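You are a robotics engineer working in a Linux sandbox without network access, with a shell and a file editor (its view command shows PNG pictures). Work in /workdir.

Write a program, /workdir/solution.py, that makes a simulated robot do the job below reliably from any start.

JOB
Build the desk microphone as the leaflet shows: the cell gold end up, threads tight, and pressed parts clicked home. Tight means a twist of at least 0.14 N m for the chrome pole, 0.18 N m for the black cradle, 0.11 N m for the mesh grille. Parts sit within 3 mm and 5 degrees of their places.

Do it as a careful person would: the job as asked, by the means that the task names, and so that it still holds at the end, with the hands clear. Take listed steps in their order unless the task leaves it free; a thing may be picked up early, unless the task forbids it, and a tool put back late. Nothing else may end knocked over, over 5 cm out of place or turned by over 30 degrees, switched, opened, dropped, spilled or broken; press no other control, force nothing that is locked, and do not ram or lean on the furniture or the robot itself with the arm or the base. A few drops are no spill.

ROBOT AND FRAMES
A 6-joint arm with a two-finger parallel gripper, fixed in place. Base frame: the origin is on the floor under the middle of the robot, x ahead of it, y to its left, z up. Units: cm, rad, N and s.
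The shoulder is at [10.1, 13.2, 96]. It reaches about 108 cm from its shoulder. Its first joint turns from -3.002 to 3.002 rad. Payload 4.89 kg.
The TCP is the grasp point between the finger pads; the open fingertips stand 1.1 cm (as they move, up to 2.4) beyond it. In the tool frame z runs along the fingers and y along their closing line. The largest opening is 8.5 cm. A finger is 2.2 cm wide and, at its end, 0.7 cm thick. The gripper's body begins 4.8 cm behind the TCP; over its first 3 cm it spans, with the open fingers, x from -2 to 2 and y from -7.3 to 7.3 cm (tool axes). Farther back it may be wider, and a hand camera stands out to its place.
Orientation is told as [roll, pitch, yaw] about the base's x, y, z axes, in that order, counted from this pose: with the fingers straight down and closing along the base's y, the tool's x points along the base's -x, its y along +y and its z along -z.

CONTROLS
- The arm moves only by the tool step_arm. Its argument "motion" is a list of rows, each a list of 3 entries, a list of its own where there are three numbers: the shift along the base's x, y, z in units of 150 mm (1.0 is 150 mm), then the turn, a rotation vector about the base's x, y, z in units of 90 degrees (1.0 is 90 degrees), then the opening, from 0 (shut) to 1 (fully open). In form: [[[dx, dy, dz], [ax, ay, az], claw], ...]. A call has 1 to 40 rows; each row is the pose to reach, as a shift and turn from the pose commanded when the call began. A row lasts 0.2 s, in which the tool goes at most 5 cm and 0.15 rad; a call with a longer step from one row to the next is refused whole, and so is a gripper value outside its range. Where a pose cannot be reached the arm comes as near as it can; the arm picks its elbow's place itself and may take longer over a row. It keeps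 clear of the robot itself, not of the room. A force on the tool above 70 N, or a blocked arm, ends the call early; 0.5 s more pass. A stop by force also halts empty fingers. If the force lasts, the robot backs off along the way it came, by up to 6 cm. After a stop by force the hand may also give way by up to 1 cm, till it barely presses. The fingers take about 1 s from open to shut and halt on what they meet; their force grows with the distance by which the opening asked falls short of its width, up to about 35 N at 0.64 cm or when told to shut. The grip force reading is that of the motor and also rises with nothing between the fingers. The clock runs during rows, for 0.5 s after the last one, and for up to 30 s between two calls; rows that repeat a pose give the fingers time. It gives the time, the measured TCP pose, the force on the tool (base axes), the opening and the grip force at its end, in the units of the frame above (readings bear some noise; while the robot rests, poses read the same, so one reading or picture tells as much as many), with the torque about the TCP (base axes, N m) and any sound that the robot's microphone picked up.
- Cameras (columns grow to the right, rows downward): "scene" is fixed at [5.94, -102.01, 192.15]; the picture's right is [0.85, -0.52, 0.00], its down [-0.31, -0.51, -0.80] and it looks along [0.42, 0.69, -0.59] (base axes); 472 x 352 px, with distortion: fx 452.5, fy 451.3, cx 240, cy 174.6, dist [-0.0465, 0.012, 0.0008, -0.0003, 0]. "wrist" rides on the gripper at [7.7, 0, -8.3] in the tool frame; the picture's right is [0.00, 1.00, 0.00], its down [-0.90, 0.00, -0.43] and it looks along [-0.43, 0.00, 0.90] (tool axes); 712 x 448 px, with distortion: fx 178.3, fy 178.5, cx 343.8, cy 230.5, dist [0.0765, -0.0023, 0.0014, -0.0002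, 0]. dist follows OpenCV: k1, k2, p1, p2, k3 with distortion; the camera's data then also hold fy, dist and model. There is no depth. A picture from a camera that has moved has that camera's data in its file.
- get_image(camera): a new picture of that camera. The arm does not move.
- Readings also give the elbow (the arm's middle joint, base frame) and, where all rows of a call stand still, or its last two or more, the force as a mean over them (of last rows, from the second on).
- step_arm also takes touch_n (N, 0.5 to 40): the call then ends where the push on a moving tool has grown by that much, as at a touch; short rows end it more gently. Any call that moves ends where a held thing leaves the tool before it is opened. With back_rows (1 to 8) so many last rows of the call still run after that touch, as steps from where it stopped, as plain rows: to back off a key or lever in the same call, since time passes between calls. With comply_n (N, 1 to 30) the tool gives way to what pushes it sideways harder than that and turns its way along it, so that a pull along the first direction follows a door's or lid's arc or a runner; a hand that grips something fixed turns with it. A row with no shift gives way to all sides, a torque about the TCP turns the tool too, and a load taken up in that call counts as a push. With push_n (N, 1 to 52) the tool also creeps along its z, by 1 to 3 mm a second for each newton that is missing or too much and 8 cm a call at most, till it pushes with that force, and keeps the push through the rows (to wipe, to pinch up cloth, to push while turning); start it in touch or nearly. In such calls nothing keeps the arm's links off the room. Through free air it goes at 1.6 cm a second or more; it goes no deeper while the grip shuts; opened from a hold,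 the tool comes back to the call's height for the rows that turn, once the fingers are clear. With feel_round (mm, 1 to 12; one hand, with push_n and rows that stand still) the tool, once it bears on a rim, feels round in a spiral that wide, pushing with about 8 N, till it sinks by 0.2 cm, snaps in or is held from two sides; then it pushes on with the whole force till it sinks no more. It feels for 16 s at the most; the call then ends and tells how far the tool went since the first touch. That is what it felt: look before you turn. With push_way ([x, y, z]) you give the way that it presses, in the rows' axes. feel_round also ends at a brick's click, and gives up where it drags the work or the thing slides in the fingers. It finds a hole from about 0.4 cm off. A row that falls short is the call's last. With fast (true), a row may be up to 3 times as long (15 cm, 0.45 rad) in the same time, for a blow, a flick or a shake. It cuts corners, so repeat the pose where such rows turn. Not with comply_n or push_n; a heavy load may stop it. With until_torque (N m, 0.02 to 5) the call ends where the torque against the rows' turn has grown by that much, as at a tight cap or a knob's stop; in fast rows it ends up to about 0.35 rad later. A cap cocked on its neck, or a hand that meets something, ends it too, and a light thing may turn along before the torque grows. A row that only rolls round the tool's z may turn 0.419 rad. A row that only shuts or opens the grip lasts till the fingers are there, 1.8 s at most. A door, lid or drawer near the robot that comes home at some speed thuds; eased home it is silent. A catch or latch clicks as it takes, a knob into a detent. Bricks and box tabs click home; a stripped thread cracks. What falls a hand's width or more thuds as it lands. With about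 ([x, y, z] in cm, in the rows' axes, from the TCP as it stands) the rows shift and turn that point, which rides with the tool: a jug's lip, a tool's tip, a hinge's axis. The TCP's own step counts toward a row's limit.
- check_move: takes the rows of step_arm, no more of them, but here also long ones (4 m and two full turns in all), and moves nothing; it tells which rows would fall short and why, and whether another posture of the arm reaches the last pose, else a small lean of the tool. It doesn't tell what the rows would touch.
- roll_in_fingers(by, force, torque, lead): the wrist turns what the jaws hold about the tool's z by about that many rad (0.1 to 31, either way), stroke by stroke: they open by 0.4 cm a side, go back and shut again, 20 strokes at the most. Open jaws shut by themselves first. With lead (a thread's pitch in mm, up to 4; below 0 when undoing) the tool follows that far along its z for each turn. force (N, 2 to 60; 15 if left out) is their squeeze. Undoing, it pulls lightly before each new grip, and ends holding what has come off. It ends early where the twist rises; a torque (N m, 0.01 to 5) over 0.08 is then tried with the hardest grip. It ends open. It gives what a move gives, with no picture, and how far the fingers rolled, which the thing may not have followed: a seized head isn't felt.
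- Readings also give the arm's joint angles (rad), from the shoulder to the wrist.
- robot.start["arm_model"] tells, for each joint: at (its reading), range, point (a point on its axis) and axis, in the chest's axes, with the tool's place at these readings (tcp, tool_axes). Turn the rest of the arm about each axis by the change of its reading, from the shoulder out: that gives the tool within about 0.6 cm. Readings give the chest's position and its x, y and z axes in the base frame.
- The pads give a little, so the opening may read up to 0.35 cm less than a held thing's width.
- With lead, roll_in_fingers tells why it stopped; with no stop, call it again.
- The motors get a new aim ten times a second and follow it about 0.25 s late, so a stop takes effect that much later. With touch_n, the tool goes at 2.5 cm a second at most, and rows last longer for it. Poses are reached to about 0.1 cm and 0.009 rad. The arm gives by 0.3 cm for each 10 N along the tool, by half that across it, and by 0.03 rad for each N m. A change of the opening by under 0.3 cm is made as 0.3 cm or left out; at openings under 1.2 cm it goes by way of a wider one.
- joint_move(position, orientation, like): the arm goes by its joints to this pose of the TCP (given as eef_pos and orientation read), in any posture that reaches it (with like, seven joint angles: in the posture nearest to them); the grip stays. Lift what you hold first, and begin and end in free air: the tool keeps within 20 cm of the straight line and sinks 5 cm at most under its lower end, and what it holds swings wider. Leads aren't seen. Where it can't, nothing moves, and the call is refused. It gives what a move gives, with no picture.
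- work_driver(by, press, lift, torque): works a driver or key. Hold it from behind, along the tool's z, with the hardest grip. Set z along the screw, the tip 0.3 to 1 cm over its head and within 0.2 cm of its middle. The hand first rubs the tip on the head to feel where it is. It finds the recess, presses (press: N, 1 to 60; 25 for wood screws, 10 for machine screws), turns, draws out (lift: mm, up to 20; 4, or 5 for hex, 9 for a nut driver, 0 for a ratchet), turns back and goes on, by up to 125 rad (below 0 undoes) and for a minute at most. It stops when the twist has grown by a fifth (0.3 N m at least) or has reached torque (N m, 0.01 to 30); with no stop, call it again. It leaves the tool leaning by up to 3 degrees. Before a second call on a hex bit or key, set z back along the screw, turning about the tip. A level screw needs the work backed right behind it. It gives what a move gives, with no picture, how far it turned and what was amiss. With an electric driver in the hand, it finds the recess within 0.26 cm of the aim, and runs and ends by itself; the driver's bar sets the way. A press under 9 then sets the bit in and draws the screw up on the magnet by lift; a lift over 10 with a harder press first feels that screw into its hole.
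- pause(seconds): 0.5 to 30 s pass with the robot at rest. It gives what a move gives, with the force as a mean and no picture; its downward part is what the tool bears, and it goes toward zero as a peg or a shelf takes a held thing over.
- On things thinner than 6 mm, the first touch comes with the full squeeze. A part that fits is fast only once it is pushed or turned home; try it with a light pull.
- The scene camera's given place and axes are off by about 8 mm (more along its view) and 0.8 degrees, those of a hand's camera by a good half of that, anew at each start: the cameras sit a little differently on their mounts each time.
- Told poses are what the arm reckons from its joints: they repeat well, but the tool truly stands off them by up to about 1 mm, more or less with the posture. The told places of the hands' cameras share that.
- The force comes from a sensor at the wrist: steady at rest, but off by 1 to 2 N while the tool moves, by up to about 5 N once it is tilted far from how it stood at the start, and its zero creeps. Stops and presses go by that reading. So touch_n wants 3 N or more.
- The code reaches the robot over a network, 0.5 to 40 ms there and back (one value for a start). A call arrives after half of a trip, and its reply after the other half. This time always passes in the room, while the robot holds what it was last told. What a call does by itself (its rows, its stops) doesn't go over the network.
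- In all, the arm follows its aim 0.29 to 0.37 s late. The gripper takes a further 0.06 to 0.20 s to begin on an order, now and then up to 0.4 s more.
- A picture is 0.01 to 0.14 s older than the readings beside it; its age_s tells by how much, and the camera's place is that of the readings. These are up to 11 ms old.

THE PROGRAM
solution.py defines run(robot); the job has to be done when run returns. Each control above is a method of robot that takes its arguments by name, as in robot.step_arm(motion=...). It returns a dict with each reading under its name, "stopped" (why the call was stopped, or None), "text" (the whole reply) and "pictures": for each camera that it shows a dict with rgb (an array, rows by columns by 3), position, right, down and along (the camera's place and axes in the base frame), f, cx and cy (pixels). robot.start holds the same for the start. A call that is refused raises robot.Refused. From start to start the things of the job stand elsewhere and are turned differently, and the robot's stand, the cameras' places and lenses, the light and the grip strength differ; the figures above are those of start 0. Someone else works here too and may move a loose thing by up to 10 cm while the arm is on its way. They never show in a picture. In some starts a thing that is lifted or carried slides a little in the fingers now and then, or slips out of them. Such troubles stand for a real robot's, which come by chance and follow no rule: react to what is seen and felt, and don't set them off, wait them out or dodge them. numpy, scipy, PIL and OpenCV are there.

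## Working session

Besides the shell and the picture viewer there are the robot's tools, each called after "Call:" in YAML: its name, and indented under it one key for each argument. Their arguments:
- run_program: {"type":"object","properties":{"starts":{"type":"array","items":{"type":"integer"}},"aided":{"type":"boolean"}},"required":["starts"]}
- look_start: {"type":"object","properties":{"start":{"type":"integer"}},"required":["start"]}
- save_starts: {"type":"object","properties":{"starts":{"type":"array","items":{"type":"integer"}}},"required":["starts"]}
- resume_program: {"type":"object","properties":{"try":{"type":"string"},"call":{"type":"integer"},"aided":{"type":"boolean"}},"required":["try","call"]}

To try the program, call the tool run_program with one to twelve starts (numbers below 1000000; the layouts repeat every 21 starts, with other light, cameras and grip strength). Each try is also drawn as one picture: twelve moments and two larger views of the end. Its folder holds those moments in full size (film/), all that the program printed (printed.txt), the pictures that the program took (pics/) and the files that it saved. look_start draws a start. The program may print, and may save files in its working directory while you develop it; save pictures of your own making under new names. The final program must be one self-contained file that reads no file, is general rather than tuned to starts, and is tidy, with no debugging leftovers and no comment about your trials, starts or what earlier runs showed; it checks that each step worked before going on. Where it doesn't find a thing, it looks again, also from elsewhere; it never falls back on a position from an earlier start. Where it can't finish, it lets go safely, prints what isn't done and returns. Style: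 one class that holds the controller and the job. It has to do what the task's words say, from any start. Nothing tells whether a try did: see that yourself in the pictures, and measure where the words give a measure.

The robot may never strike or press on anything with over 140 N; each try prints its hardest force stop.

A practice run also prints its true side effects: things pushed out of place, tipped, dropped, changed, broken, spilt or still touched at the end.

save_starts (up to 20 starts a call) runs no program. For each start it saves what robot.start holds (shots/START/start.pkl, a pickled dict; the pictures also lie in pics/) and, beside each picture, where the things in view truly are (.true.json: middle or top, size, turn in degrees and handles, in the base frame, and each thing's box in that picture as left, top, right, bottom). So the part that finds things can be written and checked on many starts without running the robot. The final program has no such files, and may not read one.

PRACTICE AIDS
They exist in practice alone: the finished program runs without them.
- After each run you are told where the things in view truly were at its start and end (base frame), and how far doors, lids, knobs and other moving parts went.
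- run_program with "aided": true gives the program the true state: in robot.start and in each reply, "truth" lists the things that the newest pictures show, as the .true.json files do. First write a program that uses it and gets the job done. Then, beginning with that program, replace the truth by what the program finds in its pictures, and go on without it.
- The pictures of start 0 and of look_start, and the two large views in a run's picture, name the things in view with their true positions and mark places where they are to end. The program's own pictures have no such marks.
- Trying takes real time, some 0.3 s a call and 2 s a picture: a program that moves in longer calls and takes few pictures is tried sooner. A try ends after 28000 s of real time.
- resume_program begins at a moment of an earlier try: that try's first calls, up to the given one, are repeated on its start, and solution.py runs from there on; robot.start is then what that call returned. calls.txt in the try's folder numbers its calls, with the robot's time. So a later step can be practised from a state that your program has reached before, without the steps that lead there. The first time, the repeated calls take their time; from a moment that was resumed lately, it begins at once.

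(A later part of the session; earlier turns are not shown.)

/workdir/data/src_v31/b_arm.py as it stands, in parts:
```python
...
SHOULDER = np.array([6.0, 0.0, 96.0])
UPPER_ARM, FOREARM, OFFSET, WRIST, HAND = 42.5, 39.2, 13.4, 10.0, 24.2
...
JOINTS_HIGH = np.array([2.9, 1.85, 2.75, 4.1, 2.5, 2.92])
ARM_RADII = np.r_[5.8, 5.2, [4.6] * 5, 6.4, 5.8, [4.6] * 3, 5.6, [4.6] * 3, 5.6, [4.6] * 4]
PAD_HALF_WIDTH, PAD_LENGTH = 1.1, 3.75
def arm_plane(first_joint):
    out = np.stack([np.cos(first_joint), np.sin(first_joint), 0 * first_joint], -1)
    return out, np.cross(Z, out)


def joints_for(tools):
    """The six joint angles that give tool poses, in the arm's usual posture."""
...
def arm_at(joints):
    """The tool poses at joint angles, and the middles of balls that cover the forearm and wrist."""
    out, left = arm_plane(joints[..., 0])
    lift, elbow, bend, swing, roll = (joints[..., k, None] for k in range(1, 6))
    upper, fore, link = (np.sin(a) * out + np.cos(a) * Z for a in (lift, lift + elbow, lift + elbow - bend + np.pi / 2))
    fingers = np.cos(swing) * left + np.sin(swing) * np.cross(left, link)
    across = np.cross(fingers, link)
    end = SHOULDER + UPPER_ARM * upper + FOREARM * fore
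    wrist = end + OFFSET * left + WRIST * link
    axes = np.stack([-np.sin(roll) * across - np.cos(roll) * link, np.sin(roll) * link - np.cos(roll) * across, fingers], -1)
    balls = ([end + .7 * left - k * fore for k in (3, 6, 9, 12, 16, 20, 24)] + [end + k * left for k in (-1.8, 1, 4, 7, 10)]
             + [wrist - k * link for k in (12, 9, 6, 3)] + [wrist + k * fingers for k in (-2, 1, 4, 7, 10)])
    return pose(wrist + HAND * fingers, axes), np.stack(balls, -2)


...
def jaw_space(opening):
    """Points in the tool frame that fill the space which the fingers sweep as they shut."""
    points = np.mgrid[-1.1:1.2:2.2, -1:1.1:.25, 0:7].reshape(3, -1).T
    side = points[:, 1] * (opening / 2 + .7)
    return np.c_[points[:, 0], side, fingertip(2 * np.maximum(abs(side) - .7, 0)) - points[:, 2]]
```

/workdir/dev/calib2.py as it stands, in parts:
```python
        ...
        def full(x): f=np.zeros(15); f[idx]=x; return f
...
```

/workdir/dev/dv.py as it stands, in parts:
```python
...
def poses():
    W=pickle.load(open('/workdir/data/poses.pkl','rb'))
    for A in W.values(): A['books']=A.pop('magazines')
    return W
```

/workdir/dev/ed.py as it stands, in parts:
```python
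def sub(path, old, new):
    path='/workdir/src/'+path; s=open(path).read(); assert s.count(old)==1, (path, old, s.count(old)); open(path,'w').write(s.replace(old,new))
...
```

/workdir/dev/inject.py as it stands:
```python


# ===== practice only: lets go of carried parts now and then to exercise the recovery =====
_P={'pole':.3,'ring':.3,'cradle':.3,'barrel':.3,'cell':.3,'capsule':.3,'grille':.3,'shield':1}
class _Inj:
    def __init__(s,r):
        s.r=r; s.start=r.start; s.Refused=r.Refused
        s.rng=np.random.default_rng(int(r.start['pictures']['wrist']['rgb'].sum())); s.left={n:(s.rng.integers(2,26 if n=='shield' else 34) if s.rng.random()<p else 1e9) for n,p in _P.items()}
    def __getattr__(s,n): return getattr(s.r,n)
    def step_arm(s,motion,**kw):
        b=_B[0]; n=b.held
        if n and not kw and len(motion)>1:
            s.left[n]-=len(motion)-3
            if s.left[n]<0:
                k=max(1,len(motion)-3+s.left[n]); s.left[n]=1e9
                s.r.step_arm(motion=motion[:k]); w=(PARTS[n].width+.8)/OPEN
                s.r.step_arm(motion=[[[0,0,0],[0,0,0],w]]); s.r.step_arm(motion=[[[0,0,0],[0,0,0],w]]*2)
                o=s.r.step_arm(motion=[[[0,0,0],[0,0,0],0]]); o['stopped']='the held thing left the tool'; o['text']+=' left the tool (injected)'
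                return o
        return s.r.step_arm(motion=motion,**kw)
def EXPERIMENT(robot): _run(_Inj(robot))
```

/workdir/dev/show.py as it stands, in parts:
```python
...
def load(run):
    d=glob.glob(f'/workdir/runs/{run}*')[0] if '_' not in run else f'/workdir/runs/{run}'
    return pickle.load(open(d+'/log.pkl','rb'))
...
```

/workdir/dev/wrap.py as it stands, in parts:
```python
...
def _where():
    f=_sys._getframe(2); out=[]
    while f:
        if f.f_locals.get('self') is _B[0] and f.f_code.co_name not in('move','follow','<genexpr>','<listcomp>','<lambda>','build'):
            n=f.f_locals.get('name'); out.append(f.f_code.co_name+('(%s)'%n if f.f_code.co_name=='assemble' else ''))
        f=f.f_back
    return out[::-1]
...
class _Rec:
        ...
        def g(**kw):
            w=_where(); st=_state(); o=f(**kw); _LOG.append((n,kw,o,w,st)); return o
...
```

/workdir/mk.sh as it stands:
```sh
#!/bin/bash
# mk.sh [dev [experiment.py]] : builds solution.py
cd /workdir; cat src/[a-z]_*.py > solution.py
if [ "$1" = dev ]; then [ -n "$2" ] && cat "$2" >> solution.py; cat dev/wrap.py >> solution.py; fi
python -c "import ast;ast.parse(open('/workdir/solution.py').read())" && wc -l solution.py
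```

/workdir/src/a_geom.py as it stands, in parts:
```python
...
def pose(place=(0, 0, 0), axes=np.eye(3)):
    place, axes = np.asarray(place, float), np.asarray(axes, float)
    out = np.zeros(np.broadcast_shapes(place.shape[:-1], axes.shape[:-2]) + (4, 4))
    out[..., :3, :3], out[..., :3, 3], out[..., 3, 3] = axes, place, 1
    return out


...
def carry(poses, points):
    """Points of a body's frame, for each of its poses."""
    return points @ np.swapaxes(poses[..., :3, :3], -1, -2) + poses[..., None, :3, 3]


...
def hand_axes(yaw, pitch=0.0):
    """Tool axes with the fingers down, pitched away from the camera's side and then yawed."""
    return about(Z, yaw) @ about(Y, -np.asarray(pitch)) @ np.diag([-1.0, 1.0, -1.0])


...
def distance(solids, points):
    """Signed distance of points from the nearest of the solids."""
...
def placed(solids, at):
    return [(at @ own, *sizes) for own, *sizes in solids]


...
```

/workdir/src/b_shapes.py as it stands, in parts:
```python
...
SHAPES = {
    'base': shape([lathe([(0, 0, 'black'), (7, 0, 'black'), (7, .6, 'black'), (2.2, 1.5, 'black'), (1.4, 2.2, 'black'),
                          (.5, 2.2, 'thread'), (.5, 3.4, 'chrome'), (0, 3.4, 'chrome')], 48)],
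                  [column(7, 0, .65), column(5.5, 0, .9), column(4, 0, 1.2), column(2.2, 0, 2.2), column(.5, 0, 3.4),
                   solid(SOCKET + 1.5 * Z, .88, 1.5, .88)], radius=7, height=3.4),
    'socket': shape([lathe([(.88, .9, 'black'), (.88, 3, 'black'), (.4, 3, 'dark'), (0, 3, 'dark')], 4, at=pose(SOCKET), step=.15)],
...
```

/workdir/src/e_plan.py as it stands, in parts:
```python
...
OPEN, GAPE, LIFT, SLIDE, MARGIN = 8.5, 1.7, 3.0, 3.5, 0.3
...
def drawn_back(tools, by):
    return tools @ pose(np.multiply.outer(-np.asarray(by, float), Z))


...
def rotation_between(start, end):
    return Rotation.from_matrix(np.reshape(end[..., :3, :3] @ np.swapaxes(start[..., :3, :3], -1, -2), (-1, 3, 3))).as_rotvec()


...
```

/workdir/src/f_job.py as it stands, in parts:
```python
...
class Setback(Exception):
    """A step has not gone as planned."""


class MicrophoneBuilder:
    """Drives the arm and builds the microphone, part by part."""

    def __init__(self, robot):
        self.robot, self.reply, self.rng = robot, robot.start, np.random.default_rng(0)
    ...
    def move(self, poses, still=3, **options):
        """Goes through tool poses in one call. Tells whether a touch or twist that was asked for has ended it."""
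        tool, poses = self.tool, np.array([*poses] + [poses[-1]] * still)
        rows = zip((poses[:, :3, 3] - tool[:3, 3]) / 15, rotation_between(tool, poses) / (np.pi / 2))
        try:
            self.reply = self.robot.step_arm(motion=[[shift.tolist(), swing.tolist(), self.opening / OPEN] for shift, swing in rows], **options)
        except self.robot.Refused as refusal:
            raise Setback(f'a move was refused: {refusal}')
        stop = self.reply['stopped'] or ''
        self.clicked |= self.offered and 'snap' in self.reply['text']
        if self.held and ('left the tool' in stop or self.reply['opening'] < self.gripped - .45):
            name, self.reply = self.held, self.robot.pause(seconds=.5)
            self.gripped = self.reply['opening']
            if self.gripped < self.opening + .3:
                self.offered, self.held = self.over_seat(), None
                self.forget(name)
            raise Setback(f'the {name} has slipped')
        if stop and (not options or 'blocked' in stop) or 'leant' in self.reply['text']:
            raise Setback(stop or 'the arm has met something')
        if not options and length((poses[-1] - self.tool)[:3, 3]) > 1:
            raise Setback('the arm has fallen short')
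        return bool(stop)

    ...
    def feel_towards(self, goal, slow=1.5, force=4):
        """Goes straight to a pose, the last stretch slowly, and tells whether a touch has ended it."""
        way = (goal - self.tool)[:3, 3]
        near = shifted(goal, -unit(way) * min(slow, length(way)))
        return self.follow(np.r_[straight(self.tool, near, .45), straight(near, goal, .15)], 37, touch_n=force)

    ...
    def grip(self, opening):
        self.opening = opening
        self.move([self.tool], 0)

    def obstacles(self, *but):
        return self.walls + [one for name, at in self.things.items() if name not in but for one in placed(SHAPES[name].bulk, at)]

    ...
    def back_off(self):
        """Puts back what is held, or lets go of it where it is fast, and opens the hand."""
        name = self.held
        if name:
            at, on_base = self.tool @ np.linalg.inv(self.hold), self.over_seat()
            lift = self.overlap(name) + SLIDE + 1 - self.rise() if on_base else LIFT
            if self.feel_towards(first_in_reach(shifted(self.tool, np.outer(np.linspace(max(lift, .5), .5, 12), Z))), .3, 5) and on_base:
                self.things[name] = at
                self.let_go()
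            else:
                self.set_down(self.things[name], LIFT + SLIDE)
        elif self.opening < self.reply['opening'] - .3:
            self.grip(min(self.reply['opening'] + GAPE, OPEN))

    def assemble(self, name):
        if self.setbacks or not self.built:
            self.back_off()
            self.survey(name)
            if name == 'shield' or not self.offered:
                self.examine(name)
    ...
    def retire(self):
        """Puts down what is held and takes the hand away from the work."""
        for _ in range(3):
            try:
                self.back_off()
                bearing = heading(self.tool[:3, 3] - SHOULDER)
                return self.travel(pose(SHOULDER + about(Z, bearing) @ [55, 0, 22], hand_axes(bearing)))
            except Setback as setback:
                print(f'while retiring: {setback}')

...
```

```bash
cd /workdir/dev; cat /tmp/s1.txt /tmp/s2.txt; cat sb.py; python sb.py 033_start98 8 3 "met something" | cut -c1-260
```

```text
0  [] 584s
2  [] 257s
4  [] 195s
6  [] 529s
8  [] 119s
1  [] 579s
3  [] 264s
5  [] 244s
7 ring 9.5 tilt 90 (1.43 0.44) at [-16. -39.   2.] [] 496s
9  [] 104s
"""sb.py RUN [before after]: the calls round each setback"""
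import subprocess,sys,re
out=subprocess.run(['python','show.py',sys.argv[1]],capture_output=True,text=True).stdout.split('\n')
a,b=(int(sys.argv[2]),int(sys.argv[3])) if len(sys.argv)>2 else (8,2)
pat=sys.argv[4] if len(sys.argv)>4 else '.'
for i,l in enumerate(out):
    if 'SETBACK' in l and re.search(pat,l):
        for m in out[max(i-a,0):i+b+1]: print(re.sub(r'(\.\d\d)\d+',r'\1',m)[:215])
        print()
74 (pole)/offer/fetch/take/approach/travel 11  t233 [ 89.61 -14.99  91.87] q6 1.69 F [0.0, 0.5, 0.4] Tz -0.01 w 3.88 
75 (pole)/offer/fetch/take/confirm/refit FIT pole moved [ 1.4 -0.1  0. ] 0.0deg err [1.6 2.1 0.5] tilt 0 col 1.94 lin 0.37 area 469
75 (pole)/offer/fetch/take/confirm/refit FIT pole moved [ 1.4 -0.1  0. ] 0.0deg err [1.6 2.1 0.5] tilt 0 col 1.94 lin 0.37 area 470
76 le)/offer/fetch/take/close_on/settle/glide 4  t235 [ 89.54 -15.03  91.29] q6 1.69 F [0.0, 0.1, 0.0] Tz 0.01 w 3.88 
77 le)/offer/fetch/take/close_on/settle/glide 4  t236 [ 89.49 -14.97  91.28] q6 1.69 F [-0.1, -0.3, 0.2] Tz 0.0 w 3.88 
78 le)/offer/fetch/take/close_on/settle/glide 4  t238 [ 89.55 -14.95  91.32] q6 1.69 F [0.0, 0.0, 0.1] Tz 0.01 w 3.88 
79 le)/offer/fetch/take/close_on/feel_towards 20 touch_n=4 t242 [ 89.51 -14.98  85.13] q6 1.69 F [0.1, 0.1, 0.1] Tz 0.02 w 3.88 
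80 (pole)/offer/fetch/take/close_on/grip 1  t244 [ 89.52 -14.98  85.12] q6 1.69 F [0.8, -0.1, 1.8] Tz 0.02 w 2.2 the forearm leant on something, up to 5 N
80 (pole)/offer/fetch/take/close_on/grip SETBACK ('the arm has met something',)
81 (pole)/back_off/grip 1  t245 [ 89.51 -14.98  85.12] q6 1.69 F [0.0, 0.0, 0.2] Tz 0.02 w 3.88 the forearm leant on something, up to 5 N
81 (pole)/back_off/grip SETBACK ('the arm has met something',)
81 (pole)/survey/tour/travel SETBACK ('there is no clear way',)

75 (pole)/offer/fetch/take/confirm/refit FIT pole moved [ 1.4 -0.1  0. ] 0.0deg err [1.6 2.1 0.5] tilt 0 col 1.94 lin 0.37 area 470
76 le)/offer/fetch/take/close_on/settle/glide 4  t235 [ 89.54 -15.03  91.29] q6 1.69 F [0.0, 0.1, 0.0] Tz 0.01 w 3.88 
77 le)/offer/fetch/take/close_on/settle/glide 4  t236 [ 89.49 -14.97  91.28] q6 1.69 F [-0.1, -0.3, 0.2] Tz 0.0 w 3.88 
78 le)/offer/fetch/take/close_on/settle/glide 4  t238 [ 89.55 -14.95  91.32] q6 1.69 F [0.0, 0.0, 0.1] Tz 0.01 w 3.88 
79 le)/offer/fetch/take/close_on/feel_towards 20 touch_n=4 t242 [ 89.51 -14.98  85.13] q6 1.69 F [0.1, 0.1, 0.1] Tz 0.02 w 3.88 
80 (pole)/offer/fetch/take/close_on/grip 1  t244 [ 89.52 -14.98  85.12] q6 1.69 F [0.8, -0.1, 1.8] Tz 0.02 w 2.2 the forearm leant on something, up to 5 N
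80 (pole)/offer/fetch/take/close_on/grip SETBACK ('the arm has met something',)
81 (pole)/back_off/grip 1  t245 [ 89.51 -14.98  85.12] q6 1.69 F [0.0, 0.0, 0.2] Tz 0.02 w 3.88 the forearm leant on something, up to 5 N
81 (pole)/back_off/grip SETBACK ('the arm has met something',)
81 (pole)/survey/tour/travel SETBACK ('there is no clear way',)
81 (pole)/survey/tour/travel SETBACK ('there is no clear way',)
81 (pole)/survey/tour/travel SETBACK ('there is no clear way',)
```

View /workdir/runs/033_start98/film.png

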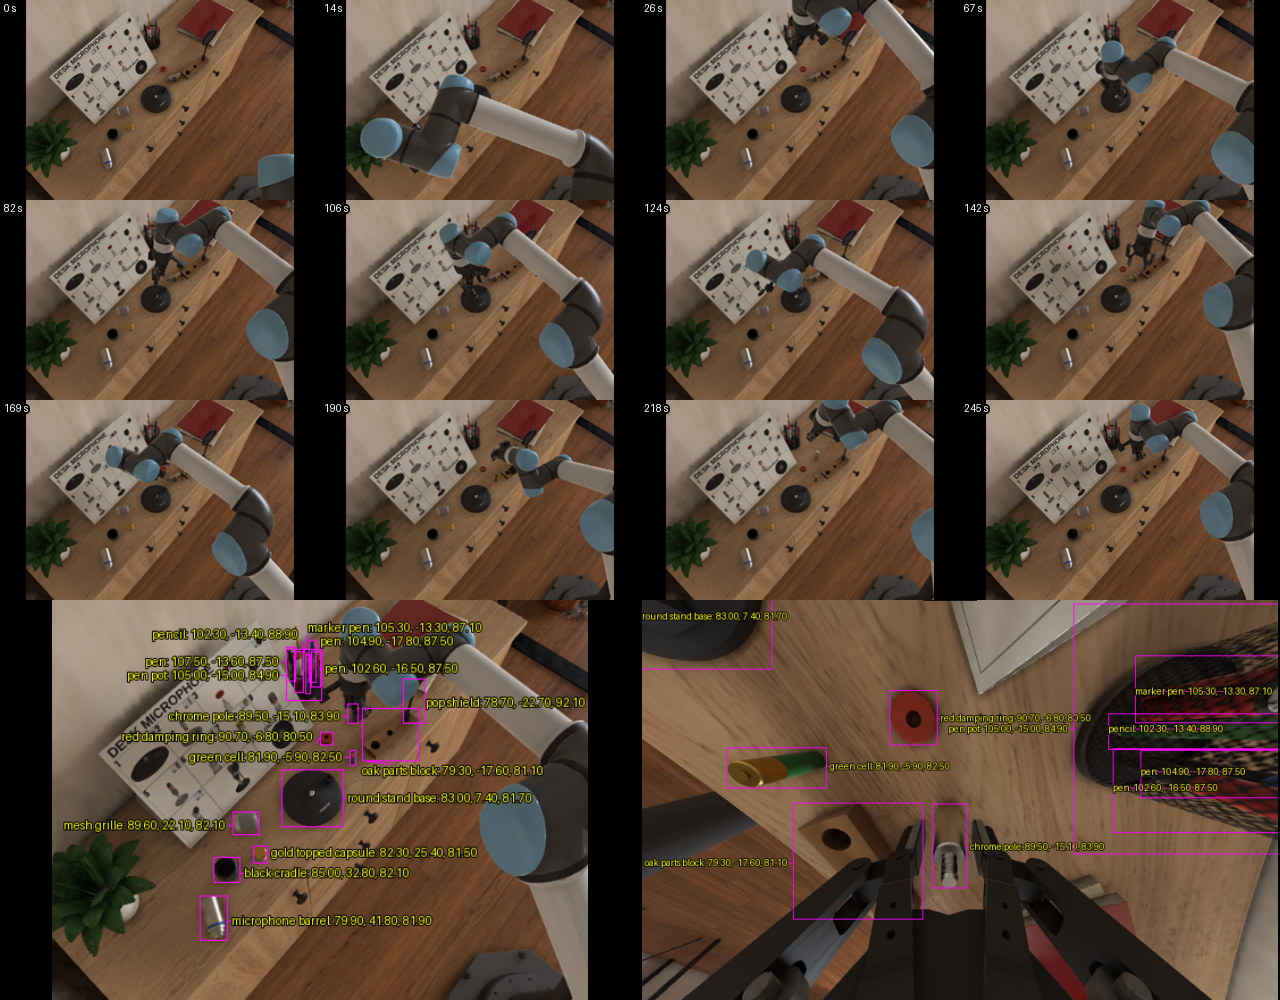

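```bash
cd /workdir/dev && cat show.py | head -60; cat > t52.py <<'E'
from show import *
log=load('033_start98')
L=[l for l in log if l[0]=='step_arm']
l=L[-1]; st=l[4]; r=l[2]
tool=pose(r['eef_pos'],Rotation.from_euler('xyz',r['orientation']).as_matrix()@hand_axes(0))
q=joints_for(tool); print(q,r['joint angles'] if 'joint angles' in r else [ (k,r[k]) for k in r if 'joint' in k or 'elbow' in k])
arm=arm_at(q)[1]
sh=st['things']['shield']; print(sh)
S=placed(SHAPES['shield'].bulk,sh)
for a,rad,d in zip(arm,ARM_RADII,distance(S,arm)): print(a,rad,round(d-rad,2))
E
python t52.py
```

```text
"""show.py RUN [regex on the stack] : condensed log"""
from dv import *
import re,os
def load(run):
    d=glob.glob(f'/workdir/runs/{run}*')[0] if '_' not in run else f'/workdir/runs/{run}'
    return pickle.load(open(d+'/log.pkl','rb'))
def truth_of(o): return {NAMES[t['name']]:t for t in o.get('truth',[]) if t['name'] in NAMES}
KNOWN=('time_s','eef_pos','orientation','contact_force','wrist_torque','opening','grip_force','joint','elbow','chest','mean force','taken')
def extra(o):
    t=' | '.join(l for l in o['text'].split('\n') if not l.startswith(KNOWN))
    return t.replace("the force on the tool changed by as much as was asked; the commanded pose now lies on the row's line, as far along as the tool got",'touch').replace('stopped in row','row').replace('; the commanded pose is now the measured one','')
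if __name__=='__main__':
    log=load(sys.argv[1]); pat=sys.argv[2] if len(sys.argv)>2 else '.'; T={}; k=0
    for i,(n,kw,o,w,st) in enumerate(log):
        lab='/'.join(w).replace('assemble','')
        if n in('get_image','step_arm'): k+=1
        if n=='get_image': T=truth_of(o)
        if not re.search(pat,lab+' '+n): continue
        if n=='step_arm':
            opt=' '.join(f'{a}={b}' for a,b in kw.items() if a not in('motion','push_way'))
            print(k,lab[-42:],len(kw['motion']),opt,'t%.0f'%o['time_s'],np.array(o['eef_pos']),'q6 %.2f'%o['joint angles'][-1],'F',o['contact_force'],'Tz',o['wrist_torque'][2],'w',o['opening'],extra(o))
        elif n=='fit':
            nm=kw['name']; b=SHAPES['base' if nm=='stack' else nm]; t=T.get('base' if nm=='stack' else nm)
            e=10*(middle(b,o['at'])-t['centre']) if t else None
            print(k,lab[-42:],'FIT',nm,'moved',np.round(10*(middle(b,o['at'])-middle(b,kw['guess'])),1),'%.1fdeg'%(length(rotation_between(kw['guess'],o['at'])[0])/DEGREE),'err',None if e is None else np.round(e,1),'tilt',t and t['tilt'],'col %.2f lin %.2f area %.0f'%(o['colour'],o['lines'],o['area']))
        elif n=='setback': print(k,lab,'SETBACK',o['text'])
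def views_of(log,pat,mount=None):
    """(index, view, truth, state) of the pictures whose label matches"""
    out=[]; last=None; k=0; leaf=[l[4]['things']['leaflet'] for l in log if l[4] and 'leaflet' in l[4].get('things',{})][-1]; inv=np.linalg.inv(leaf)
    for n,kw,o,w,st in log:
        if n in('get_image','step_arm'): k+=1
        if n in('step_arm','start'): last=o
        if n=='get_image' and re.search(pat,'/'.join(w)):
            v=rawview(o['pictures']['wrist'],np.zeros(6)); v.at=v.told@(st['mount'] if mount is None else mount); v.tool=tool_of(last); v.opening=last['opening']; mask_hand(v,.15)
            develop(v,lambda p:(lambda q:(q[:,0]>-29)&(q[:,0]<-10)&(np.abs(q[:,1])<45))(carry(inv,p))); v.k=k; v.truth=truth_of(o); v.st=st; v.label='/'.join(w); out.append(v)
    return out
[-0.34  1.    0.83  1.83  1.57  1.69] [-0.335, 0.998, 0.0, 0.826, 1.829, 1.571, 1.689]
[[ -0.99  -0.11   0.    78.72]
 [  0.11  -0.99   0.   -22.57]
 [  0.     0.     1.    80.8 ]
 [  0.     0.     0.     1.  ]]
[ 73.03 -22.66 110.02] 5.8 2.59
[ 70.29 -21.71 110.77] 5.2 5.67
[ 67.55 -20.75 111.52] 4.6 8.95
[ 64.8  -19.79 112.27] 4.6 11.73
[ 61.15 -18.51 113.26] 4.6 15.53
[ 57.49 -17.24 114.26] 4.6 19.39
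[ 53.83 -15.96 115.26] 4.6 23.29
[ 74.95 -25.98 109.27] 6.4 0.73
[ 75.87 -23.34 109.27] 5.8 0.48
[ 76.86 -20.51 109.27] 4.6 1.58
[ 77.85 -17.67 109.27] 4.6 2.35
[ 78.84 -14.84 109.27] 4.6 3.84
[ 78.07 -10.97 109.26] 5.6 5.56
[ 80.9  -11.96 109.28] 4.6 5.97
[ 83.74 -12.95 109.29] 4.6 6.07
[ 86.57 -13.94 109.3 ] 4.6 6.97
[ 89.39 -14.92 111.32] 5.6 8.63
[ 89.41 -14.93 108.32] 4.6 8.01
[ 89.42 -14.94 105.32] 4.6 6.82
[ 89.43 -14.94 102.32] 4.6 6.14
[ 89.45 -14.95  99.32] 4.6 5.94
```

```bash
cd /workdir/dev && grep -l "leant\|met something" ../runs/*/printed.txt | head; cat > t53.py <<'E'
from show import *
out=[]
for d in sorted(glob.glob('/workdir/runs/0[23]*_start*')):
    if not os.path.exists(d+'/log.pkl'): continue
    try: log=pickle.load(open(d+'/log.pkl','rb'))
    except Exception: continue
    for e in log:
        if len(e)<5 or e[0]!='step_arm': continue
        n,kw,o,w,st=e
        if not st or 'shield' not in st.get('things',{}) or st.get('held')=='shield': continue
        sh=st['things']['shield']
        if sh[2,2]<.99: continue
        q=np.array(o['joint angles'])[[0,1,3,4,5,6]]
        arm=arm_at(q)[1]; g=distance(placed(SHAPES['shield'].bulk,sh),arm)-ARM_RADII
        if g.min()<1.6 or 'leant' in o['text']: out.append((os.path.basename(d),'/'.join(w)[-30:],q,sh,'leant' in o['text'],g))
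pickle.dump(out,open('/tmp/near.pkl','wb')); print(len(out))
E
timeout 560 python t53.py
```

```text
../runs/013_start3/printed.txt
../runs/030_start74/printed.txt
../runs/033_start98/printed.txt
694
```

```bash
cd /workdir/dev && cat > t54.py <<'E'
from show import *
out=pickle.load(open('/tmp/near.pkl','rb'))
ang=np.arange(0,2*np.pi,.02)
rim=np.concatenate([np.c_[np.full(len(ang),x),4*np.cos(ang),18.7+4*np.sin(ang)] for x in(-.38,.38)])
rows={}
for d,w,q,sh,leant,g in out:
    o,left=arm_plane(q[0]); lift,elbow=q[1],q[2]
    upper,fore=(np.sin(a)*o+np.cos(a)*Z for a in(lift,lift+elbow)); end=SHOULDER+UPPER_ARM*upper+FOREARM*fore
    P=carry(sh,rim)-end; k=P@left; f=P@fore; n=P@np.cross(fore,left); r=np.hypot(f,n)
    j=np.argmin(r+np.maximum(abs(k-1)-4,0)*2)
    key=(d,leant,int(g.argmin()))
    if key not in rows or g.min()<rows[key][0]: rows[key]=(g.min(),k[j],f[j],n[j],r[j],w)
for key,v in sorted(rows.items(),key=lambda kv:kv[1][0])[:45]: print(key,'gap %.2f k %.1f fore %.1f n %.1f r %.2f %s'%v)
E
python t54.py; grep -h "leant\|met something" ../runs/013_start3/printed.txt ../runs/030_start74/printed.txt | cut -c1-200 | head -5
```

```text
('026_start44', False, 7) gap -2.68 k -3.0 fore -3.5 n 1.0 r 3.61 survey/tour/travel
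('026_start42', False, 18) gap -0.34 k 5.0 fore 4.3 n 4.7 r 6.43 back_off/feel_towards
('030_start58', False, 14) gap 0.12 k 5.0 fore 6.3 n -3.4 r 7.20 ift/take/close_on/feel_towards
('025_start4', False, 8) gap 0.16 k 3.6 fore 0.8 n -5.6 r 5.63 pole)/fetch/take/close_on/grip
('022_start4', False, 8) gap 0.26 k 3.6 fore 0.9 n -5.7 r 5.73 le)/fetch/take/close_on/settle
('026_start46', True, 8) gap 0.29 k 3.2 fore 2.6 n -5.2 r 5.85 tch/take/close_on/feel_towards
('030_start64', False, 18) gap 0.31 k 5.0 fore 7.5 n 5.4 r 9.24 ift/take/close_on/feel_towards
('030_start64', False, 19) gap 0.33 k 5.0 fore 9.1 n 3.8 r 9.83 ift/take/close_on/settle/glide
('031_start62', False, 12) gap 0.33 k 15.4 fore 3.5 n -4.3 r 5.52 tch/take/close_on/feel_towards
('032_start79', False, 10) gap 0.34 k 5.0 fore 5.5 n -0.5 r 5.48 ift/take/close_on/feel_towards
('030_start58', False, 10) gap 0.36 k 5.0 fore 5.5 n -0.7 r 5.56 ift/take/close_on/feel_towards
('026_start46', False, 8) gap 0.37 k 3.4 fore 2.6 n -5.3 r 5.89 tch/take/close_on/feel_towards
('033_start98', True, 8) gap 0.42 k 2.8 fore 3.4 n -5.0 r 6.06 offer/fetch/take/close_on/grip
('030_start57', False, 8) gap 0.43 k 5.0 fore 5.3 n -1.1 r 5.36 tch/take/close_on/feel_towards
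('026_start51', False, 8) gap 0.43 k 5.0 fore 5.3 n -0.5 r 5.30 tch/take/close_on/feel_towards
('026_start48', False, 7) gap 0.44 k -4.8 fore -2.4 n -6.3 r 6.74 tch/take/close_on/feel_towards
('030_start62', False, 12) gap 0.44 k 13.6 fore -1.9 n -7.6 r 7.85 ift/take/close_on/feel_towards
('031_start73', False, 8) gap 0.45 k 5.0 fore 5.6 n 0.5 r 5.62 ift/take/close_on/feel_towards
('032_start91', False, 13) gap 0.46 k 15.3 fore 3.5 n -4.7 r 5.82 offer/fetch/take/close_on/grip
('030_start61', False, 7) gap 0.48 k 1.9 fore 5.4 n -3.1 r 6.27 offer/fetch/take/close_on/grip
('029_start53', False, 12) gap 0.48 k 7.8 fore 2.8 n -7.3 r 7.81 )/offer/fetch/take/let_go/grip
('033_start98', False, 8) gap 0.48 k 2.8 fore 3.4 n -5.1 r 6.13 tch/take/close_on/feel_towards
('031_start70', False, 13) gap 0.49 k 15.2 fore 3.3 n -4.9 r 5.93 offer/fetch/take/close_on/grip
('028_start52', False, 8) gap 0.49 k 5.0 fore 5.7 n 0.4 r 5.72 ift/take/close_on/feel_towards
('033_start103', False, 8) gap 0.51 k 2.0 fore 5.5 n -3.0 r 6.28 tch/take/close_on/feel_towards
('032_start83', False, 12) gap 0.52 k 13.6 fore -1.8 n -7.7 r 7.93 ift/take/close_on/feel_towards
('029_start53', False, 8) gap 0.54 k 4.9 fore 5.5 n -1.3 r 5.65 )/offer/fetch/take/let_go/grip
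('032_start95', False, 8) gap 0.54 k 4.9 fore 5.5 n -1.3 r 5.69 tch/take/close_on/feel_towards
('031_start65', False, 12) gap 0.54 k 6.9 fore 0.9 n -7.7 r 7.77 tch/take/close_on/feel_towards
('026_start40', False, 7) gap 0.57 k 1.9 fore 5.5 n -3.2 r 6.35 tch/take/close_on/feel_towards
('030_start56', False, 10) gap 0.57 k 5.0 fore 5.6 n -2.0 r 5.93 tch/take/close_on/feel_towards
('033_start100', False, 10) gap 0.57 k 5.0 fore 5.8 n -0.4 r 5.82 ift/take/close_on/feel_towards
('033_start103', False, 7) gap 0.58 k 1.9 fore 5.5 n -3.1 r 6.35 tch/take/close_on/feel_towards
('030_start74', False, 8) gap 0.58 k 4.9 fore 5.6 n -1.3 r 5.74 offer/fetch/take/close_on/grip
('026_start43', False, 8) gap 0.59 k 2.5 fore 6.0 n 1.8 r 6.27 l)/fetch/set_down/feel_towards
('026_start51', False, 20) gap 0.59 k 17.3 fore 16.3 n -2.8 r 16.58 tch/take/close_on/feel_towards
('026_start47', False, 12) gap 0.60 k 7.7 fore 2.8 n -7.3 r 7.86 tch/take/close_on/feel_towards
('031_start63', False, 12) gap 0.60 k 11.5 fore -1.4 n -8.8 r 8.87 offer/fetch/take/close_on/grip
('031_start74', False, 8) gap 0.60 k 4.9 fore 5.5 n -1.5 r 5.74 offer/fetch/take/close_on/grip
('030_start61', False, 8) gap 0.60 k 2.0 fore 5.6 n -3.1 r 6.37 tch/take/close_on/feel_towards
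('032_start77', False, 7) gap 0.61 k -4.4 fore -2.0 n -7.0 r 7.28 ift/take/close_on/feel_towards
('032_start89', False, 10) gap 0.62 k 5.0 fore 5.3 n -1.7 r 5.55 tch/take/close_on/feel_towards
('032_start95', False, 12) gap 0.63 k 8.1 fore 3.8 n -6.9 r 7.92 tch/take/close_on/feel_towards
('032_start91', False, 8) gap 0.64 k 5.0 fore 5.1 n 3.2 r 6.04 ift/take/close_on/feel_towards
('033_start97', False, 8) gap 0.64 k 3.6 fore -0.3 n -6.1 r 6.15 offer/fetch/take/close_on/grip
g t156 [89.09, -8.2, 83.51] [0.0, 0.257, -0.003] F [-1.3, 2.9, 14.3] T [0.12, -0.11, -0.01] w 0.0 24.8 mean force: [-0.36, 1.34, 8.47] | the forearm leant on something, up to 18 N
shield: the arm has met something
shield: the arm has met something
shield: the arm has met something
```

```bash
cd /workdir/dev && cat ed.py && python - <<'E'
from ed import *
sub('b_arm.py',"ARM_RADII = np.r_[5.8, 5.2, [4.6] * 5, 6.4, 5.8, [4.6] * 3,","ARM_RADII = np.r_[5.9, 5.2, [4.6] * 5, 6.6, 6.5, [4.6] * 3,")
sub('b_arm.py',"for k in (-1.8, 1, 4, 7, 10)]","for k in (-2, 1.2, 4, 7, 10)]")
sub('f_job.py',"""        rows = zip((poses[:, :3, 3] - tool[:3, 3]) / 15, rotation_between(tool, poses) / (np.pi / 2))
""","""        rows = zip((poses[:, :3, 3] - tool[:3, 3]) / 15, rotation_between(tool, poses) / (np.pi / 2))
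        was_free = 'leant' not in self.reply['text']
""")
sub('f_job.py',"""or 'blocked' in stop) or 'leant' in self.reply['text']:""","""or 'blocked' in stop) or was_free and 'leant' in self.reply['text']:""")
sub('f_job.py','''        """Puts back what is held, or lets go of it where it is fast, and opens the hand."""''','''        """Puts back what is held, or lets go of it where it is fast, and draws the open hand clear."""''')
sub('f_job.py',"""            self.grip(min(self.reply['opening'] + GAPE, OPEN))

""","""            self.grip(min(self.reply['opening'] + GAPE, OPEN))
        tools = drawn_back(self.tool, np.arange(0, 10, .5))
        clear = np.argmax(distance(self.obstacles(), carry(tools, jaw_space(self.opening))).min(-1) > 0)
        if clear:
            self.feel_towards(tools[clear], .3, 8)

""")
sub('f_job.py','''    """A step has not gone as planned."""

''','''    """A step has not gone as planned."""


# Pictures that show too little can also leave a search without any result.
TROUBLES = Setback, ValueError, LookupError

''')
sub('f_job.py',"""                except Setback as setback:
                    self.setbacks += 1""","""                except TROUBLES as setback:
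                    self.setbacks += 1""")
sub('f_job.py',"""            except Setback as setback:
                print(f'while""","""            except TROUBLES as setback:
                print(f'while""")
E
cat >> wrap.py <<'E'
_asm=MicrophoneBuilder.assemble
def assemble(self,name):
    try: _asm(self,name)
    except (ValueError,LookupError): print(''.join(_tb.format_exc().splitlines(True)[-5:])); raise
MicrophoneBuilder.assemble=assemble
E
sed -i "s/if f.f_locals.get('self') is _B\[0\] and f.f_code.co_name not in/if f.f_locals.get('self') is _B[0] and f.f_code is not assemble.__code__ and f.f_code.co_name not in/" wrap.py; head -12 wrap.py | tail -7; python - <<'E'
import pickle
s=pickle.load(open('/workdir/runs/033_start98/log.pkl','rb'))[0][2]; print([k for k in s])
E
cat /tmp/s1.txt /tmp/s2.txt | tail -14
```

```text
def sub(path, old, new):
    path='/workdir/src/'+path; s=open(path).read(); assert s.count(old)==1, (path, old, s.count(old)); open(path,'w').write(s.replace(old,new))
def between(path, a, b, new):
    path='/workdir/src/'+path; s=open(path).read(); assert s.count(a)==1,(a,s.count(a)); i=s.index(a); j=s.index(b,i+1); open(path,'w').write(s[:i]+new+s[j:])
def _where():
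    f=_sys._getframe(2); out=[]
    while f:
        if f.f_locals.get('self') is _B[0] and f.f_code is not assemble.__code__ and f.f_code.co_name not in('move','follow','<genexpr>','<listcomp>','<lambda>','build'):
            n=f.f_locals.get('name'); out.append(f.f_code.co_name+('(%s)'%n if f.f_code.co_name=='assemble' else ''))
        f=f.f_back
    return out[::-1]
['stopped', 'text', 'time_s', 'eef_pos', 'orientation', 'contact_force', 'wrist_torque', 'opening', 'grip_force', 'joint angles', 'elbow', 'chest position', 'chest axes', 'truth', 'pictures', 'arm_model']
0  [] 584s
2  [] 257s
4  [] 195s
6  [] 529s
8  [] 119s
10  [] 78s
12  [] 87s
1  [] 579s
3  [] 264s
5  [] 244s
7 ring 9.5 tilt 90 (1.43 0.44) at [-16. -39.   2.] [] 496s
9  [] 104s
11  [] 78s
13  [] 86s
```

```bash
cd /workdir && ./mk.sh dev dev/inject.py; cd dev; pkill -f sv1.py; export OMP_NUM_THREADS=1; (nohup python mock.py "range(0,21,2)" "[0,1]" > /tmp/m1.txt 2>&1 &) ; (nohup python mock.py "range(1,21,2)" "[0,1]" > /tmp/m2.txt 2>&1 &); sleep 500; cat /tmp/m1.txt /tmp/m2.txt
```

```text
1638 solution.py
0/0 46s rows 3644 carry 323 peril 0.14 lay barrel
2/0 59s rows 3927 carry 351 peril 0.16 lay barrel
4/0 31s rows 3194 carry 276 peril 0.18 
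6/0 57s rows 3919 carry 356 peril 0.16 
8/0 40s rows 3569 carry 311 peril 0.14 
10/0 50s rows 3931 carry 371 peril 0.18 lay grille
12/0 53s rows 3934 carry 344 peril 0.16 lay barrel; lay grille
14/0 57s rows 3851 carry 328 peril 0.15 lay grille
16/0 45s rows 3440 carry 319 peril 0.24 lay pole
18/0 43s rows 3575 carry 354 peril 0.28 lay pole; lay barrel
1/0 50s rows 3896 carry 392 peril 0.17 lay pole; lay barrel
3/0 43s rows 3847 carry 330 peril 0.15 lay barrel
5/0 57s rows 3907 carry 358 peril 0.20 lay grille
7/0 61s rows 3813 carry 359 peril 0.22 lay pole; lay barrel
9/0 46s rows 4011 carry 409 peril 0.21 lay barrel
11/0 66s rows 4098 carry 354 peril 0.16 lay pole; lay grille
13/0 50s rows 3865 carry 362 peril 0.12 lay pole; lay barrel
15/0 72s rows 4140 carry 372 peril 0.11 lay pole; lay grille
17/0 51s rows 3836 carry 367 peril 0.16 lay grille
```

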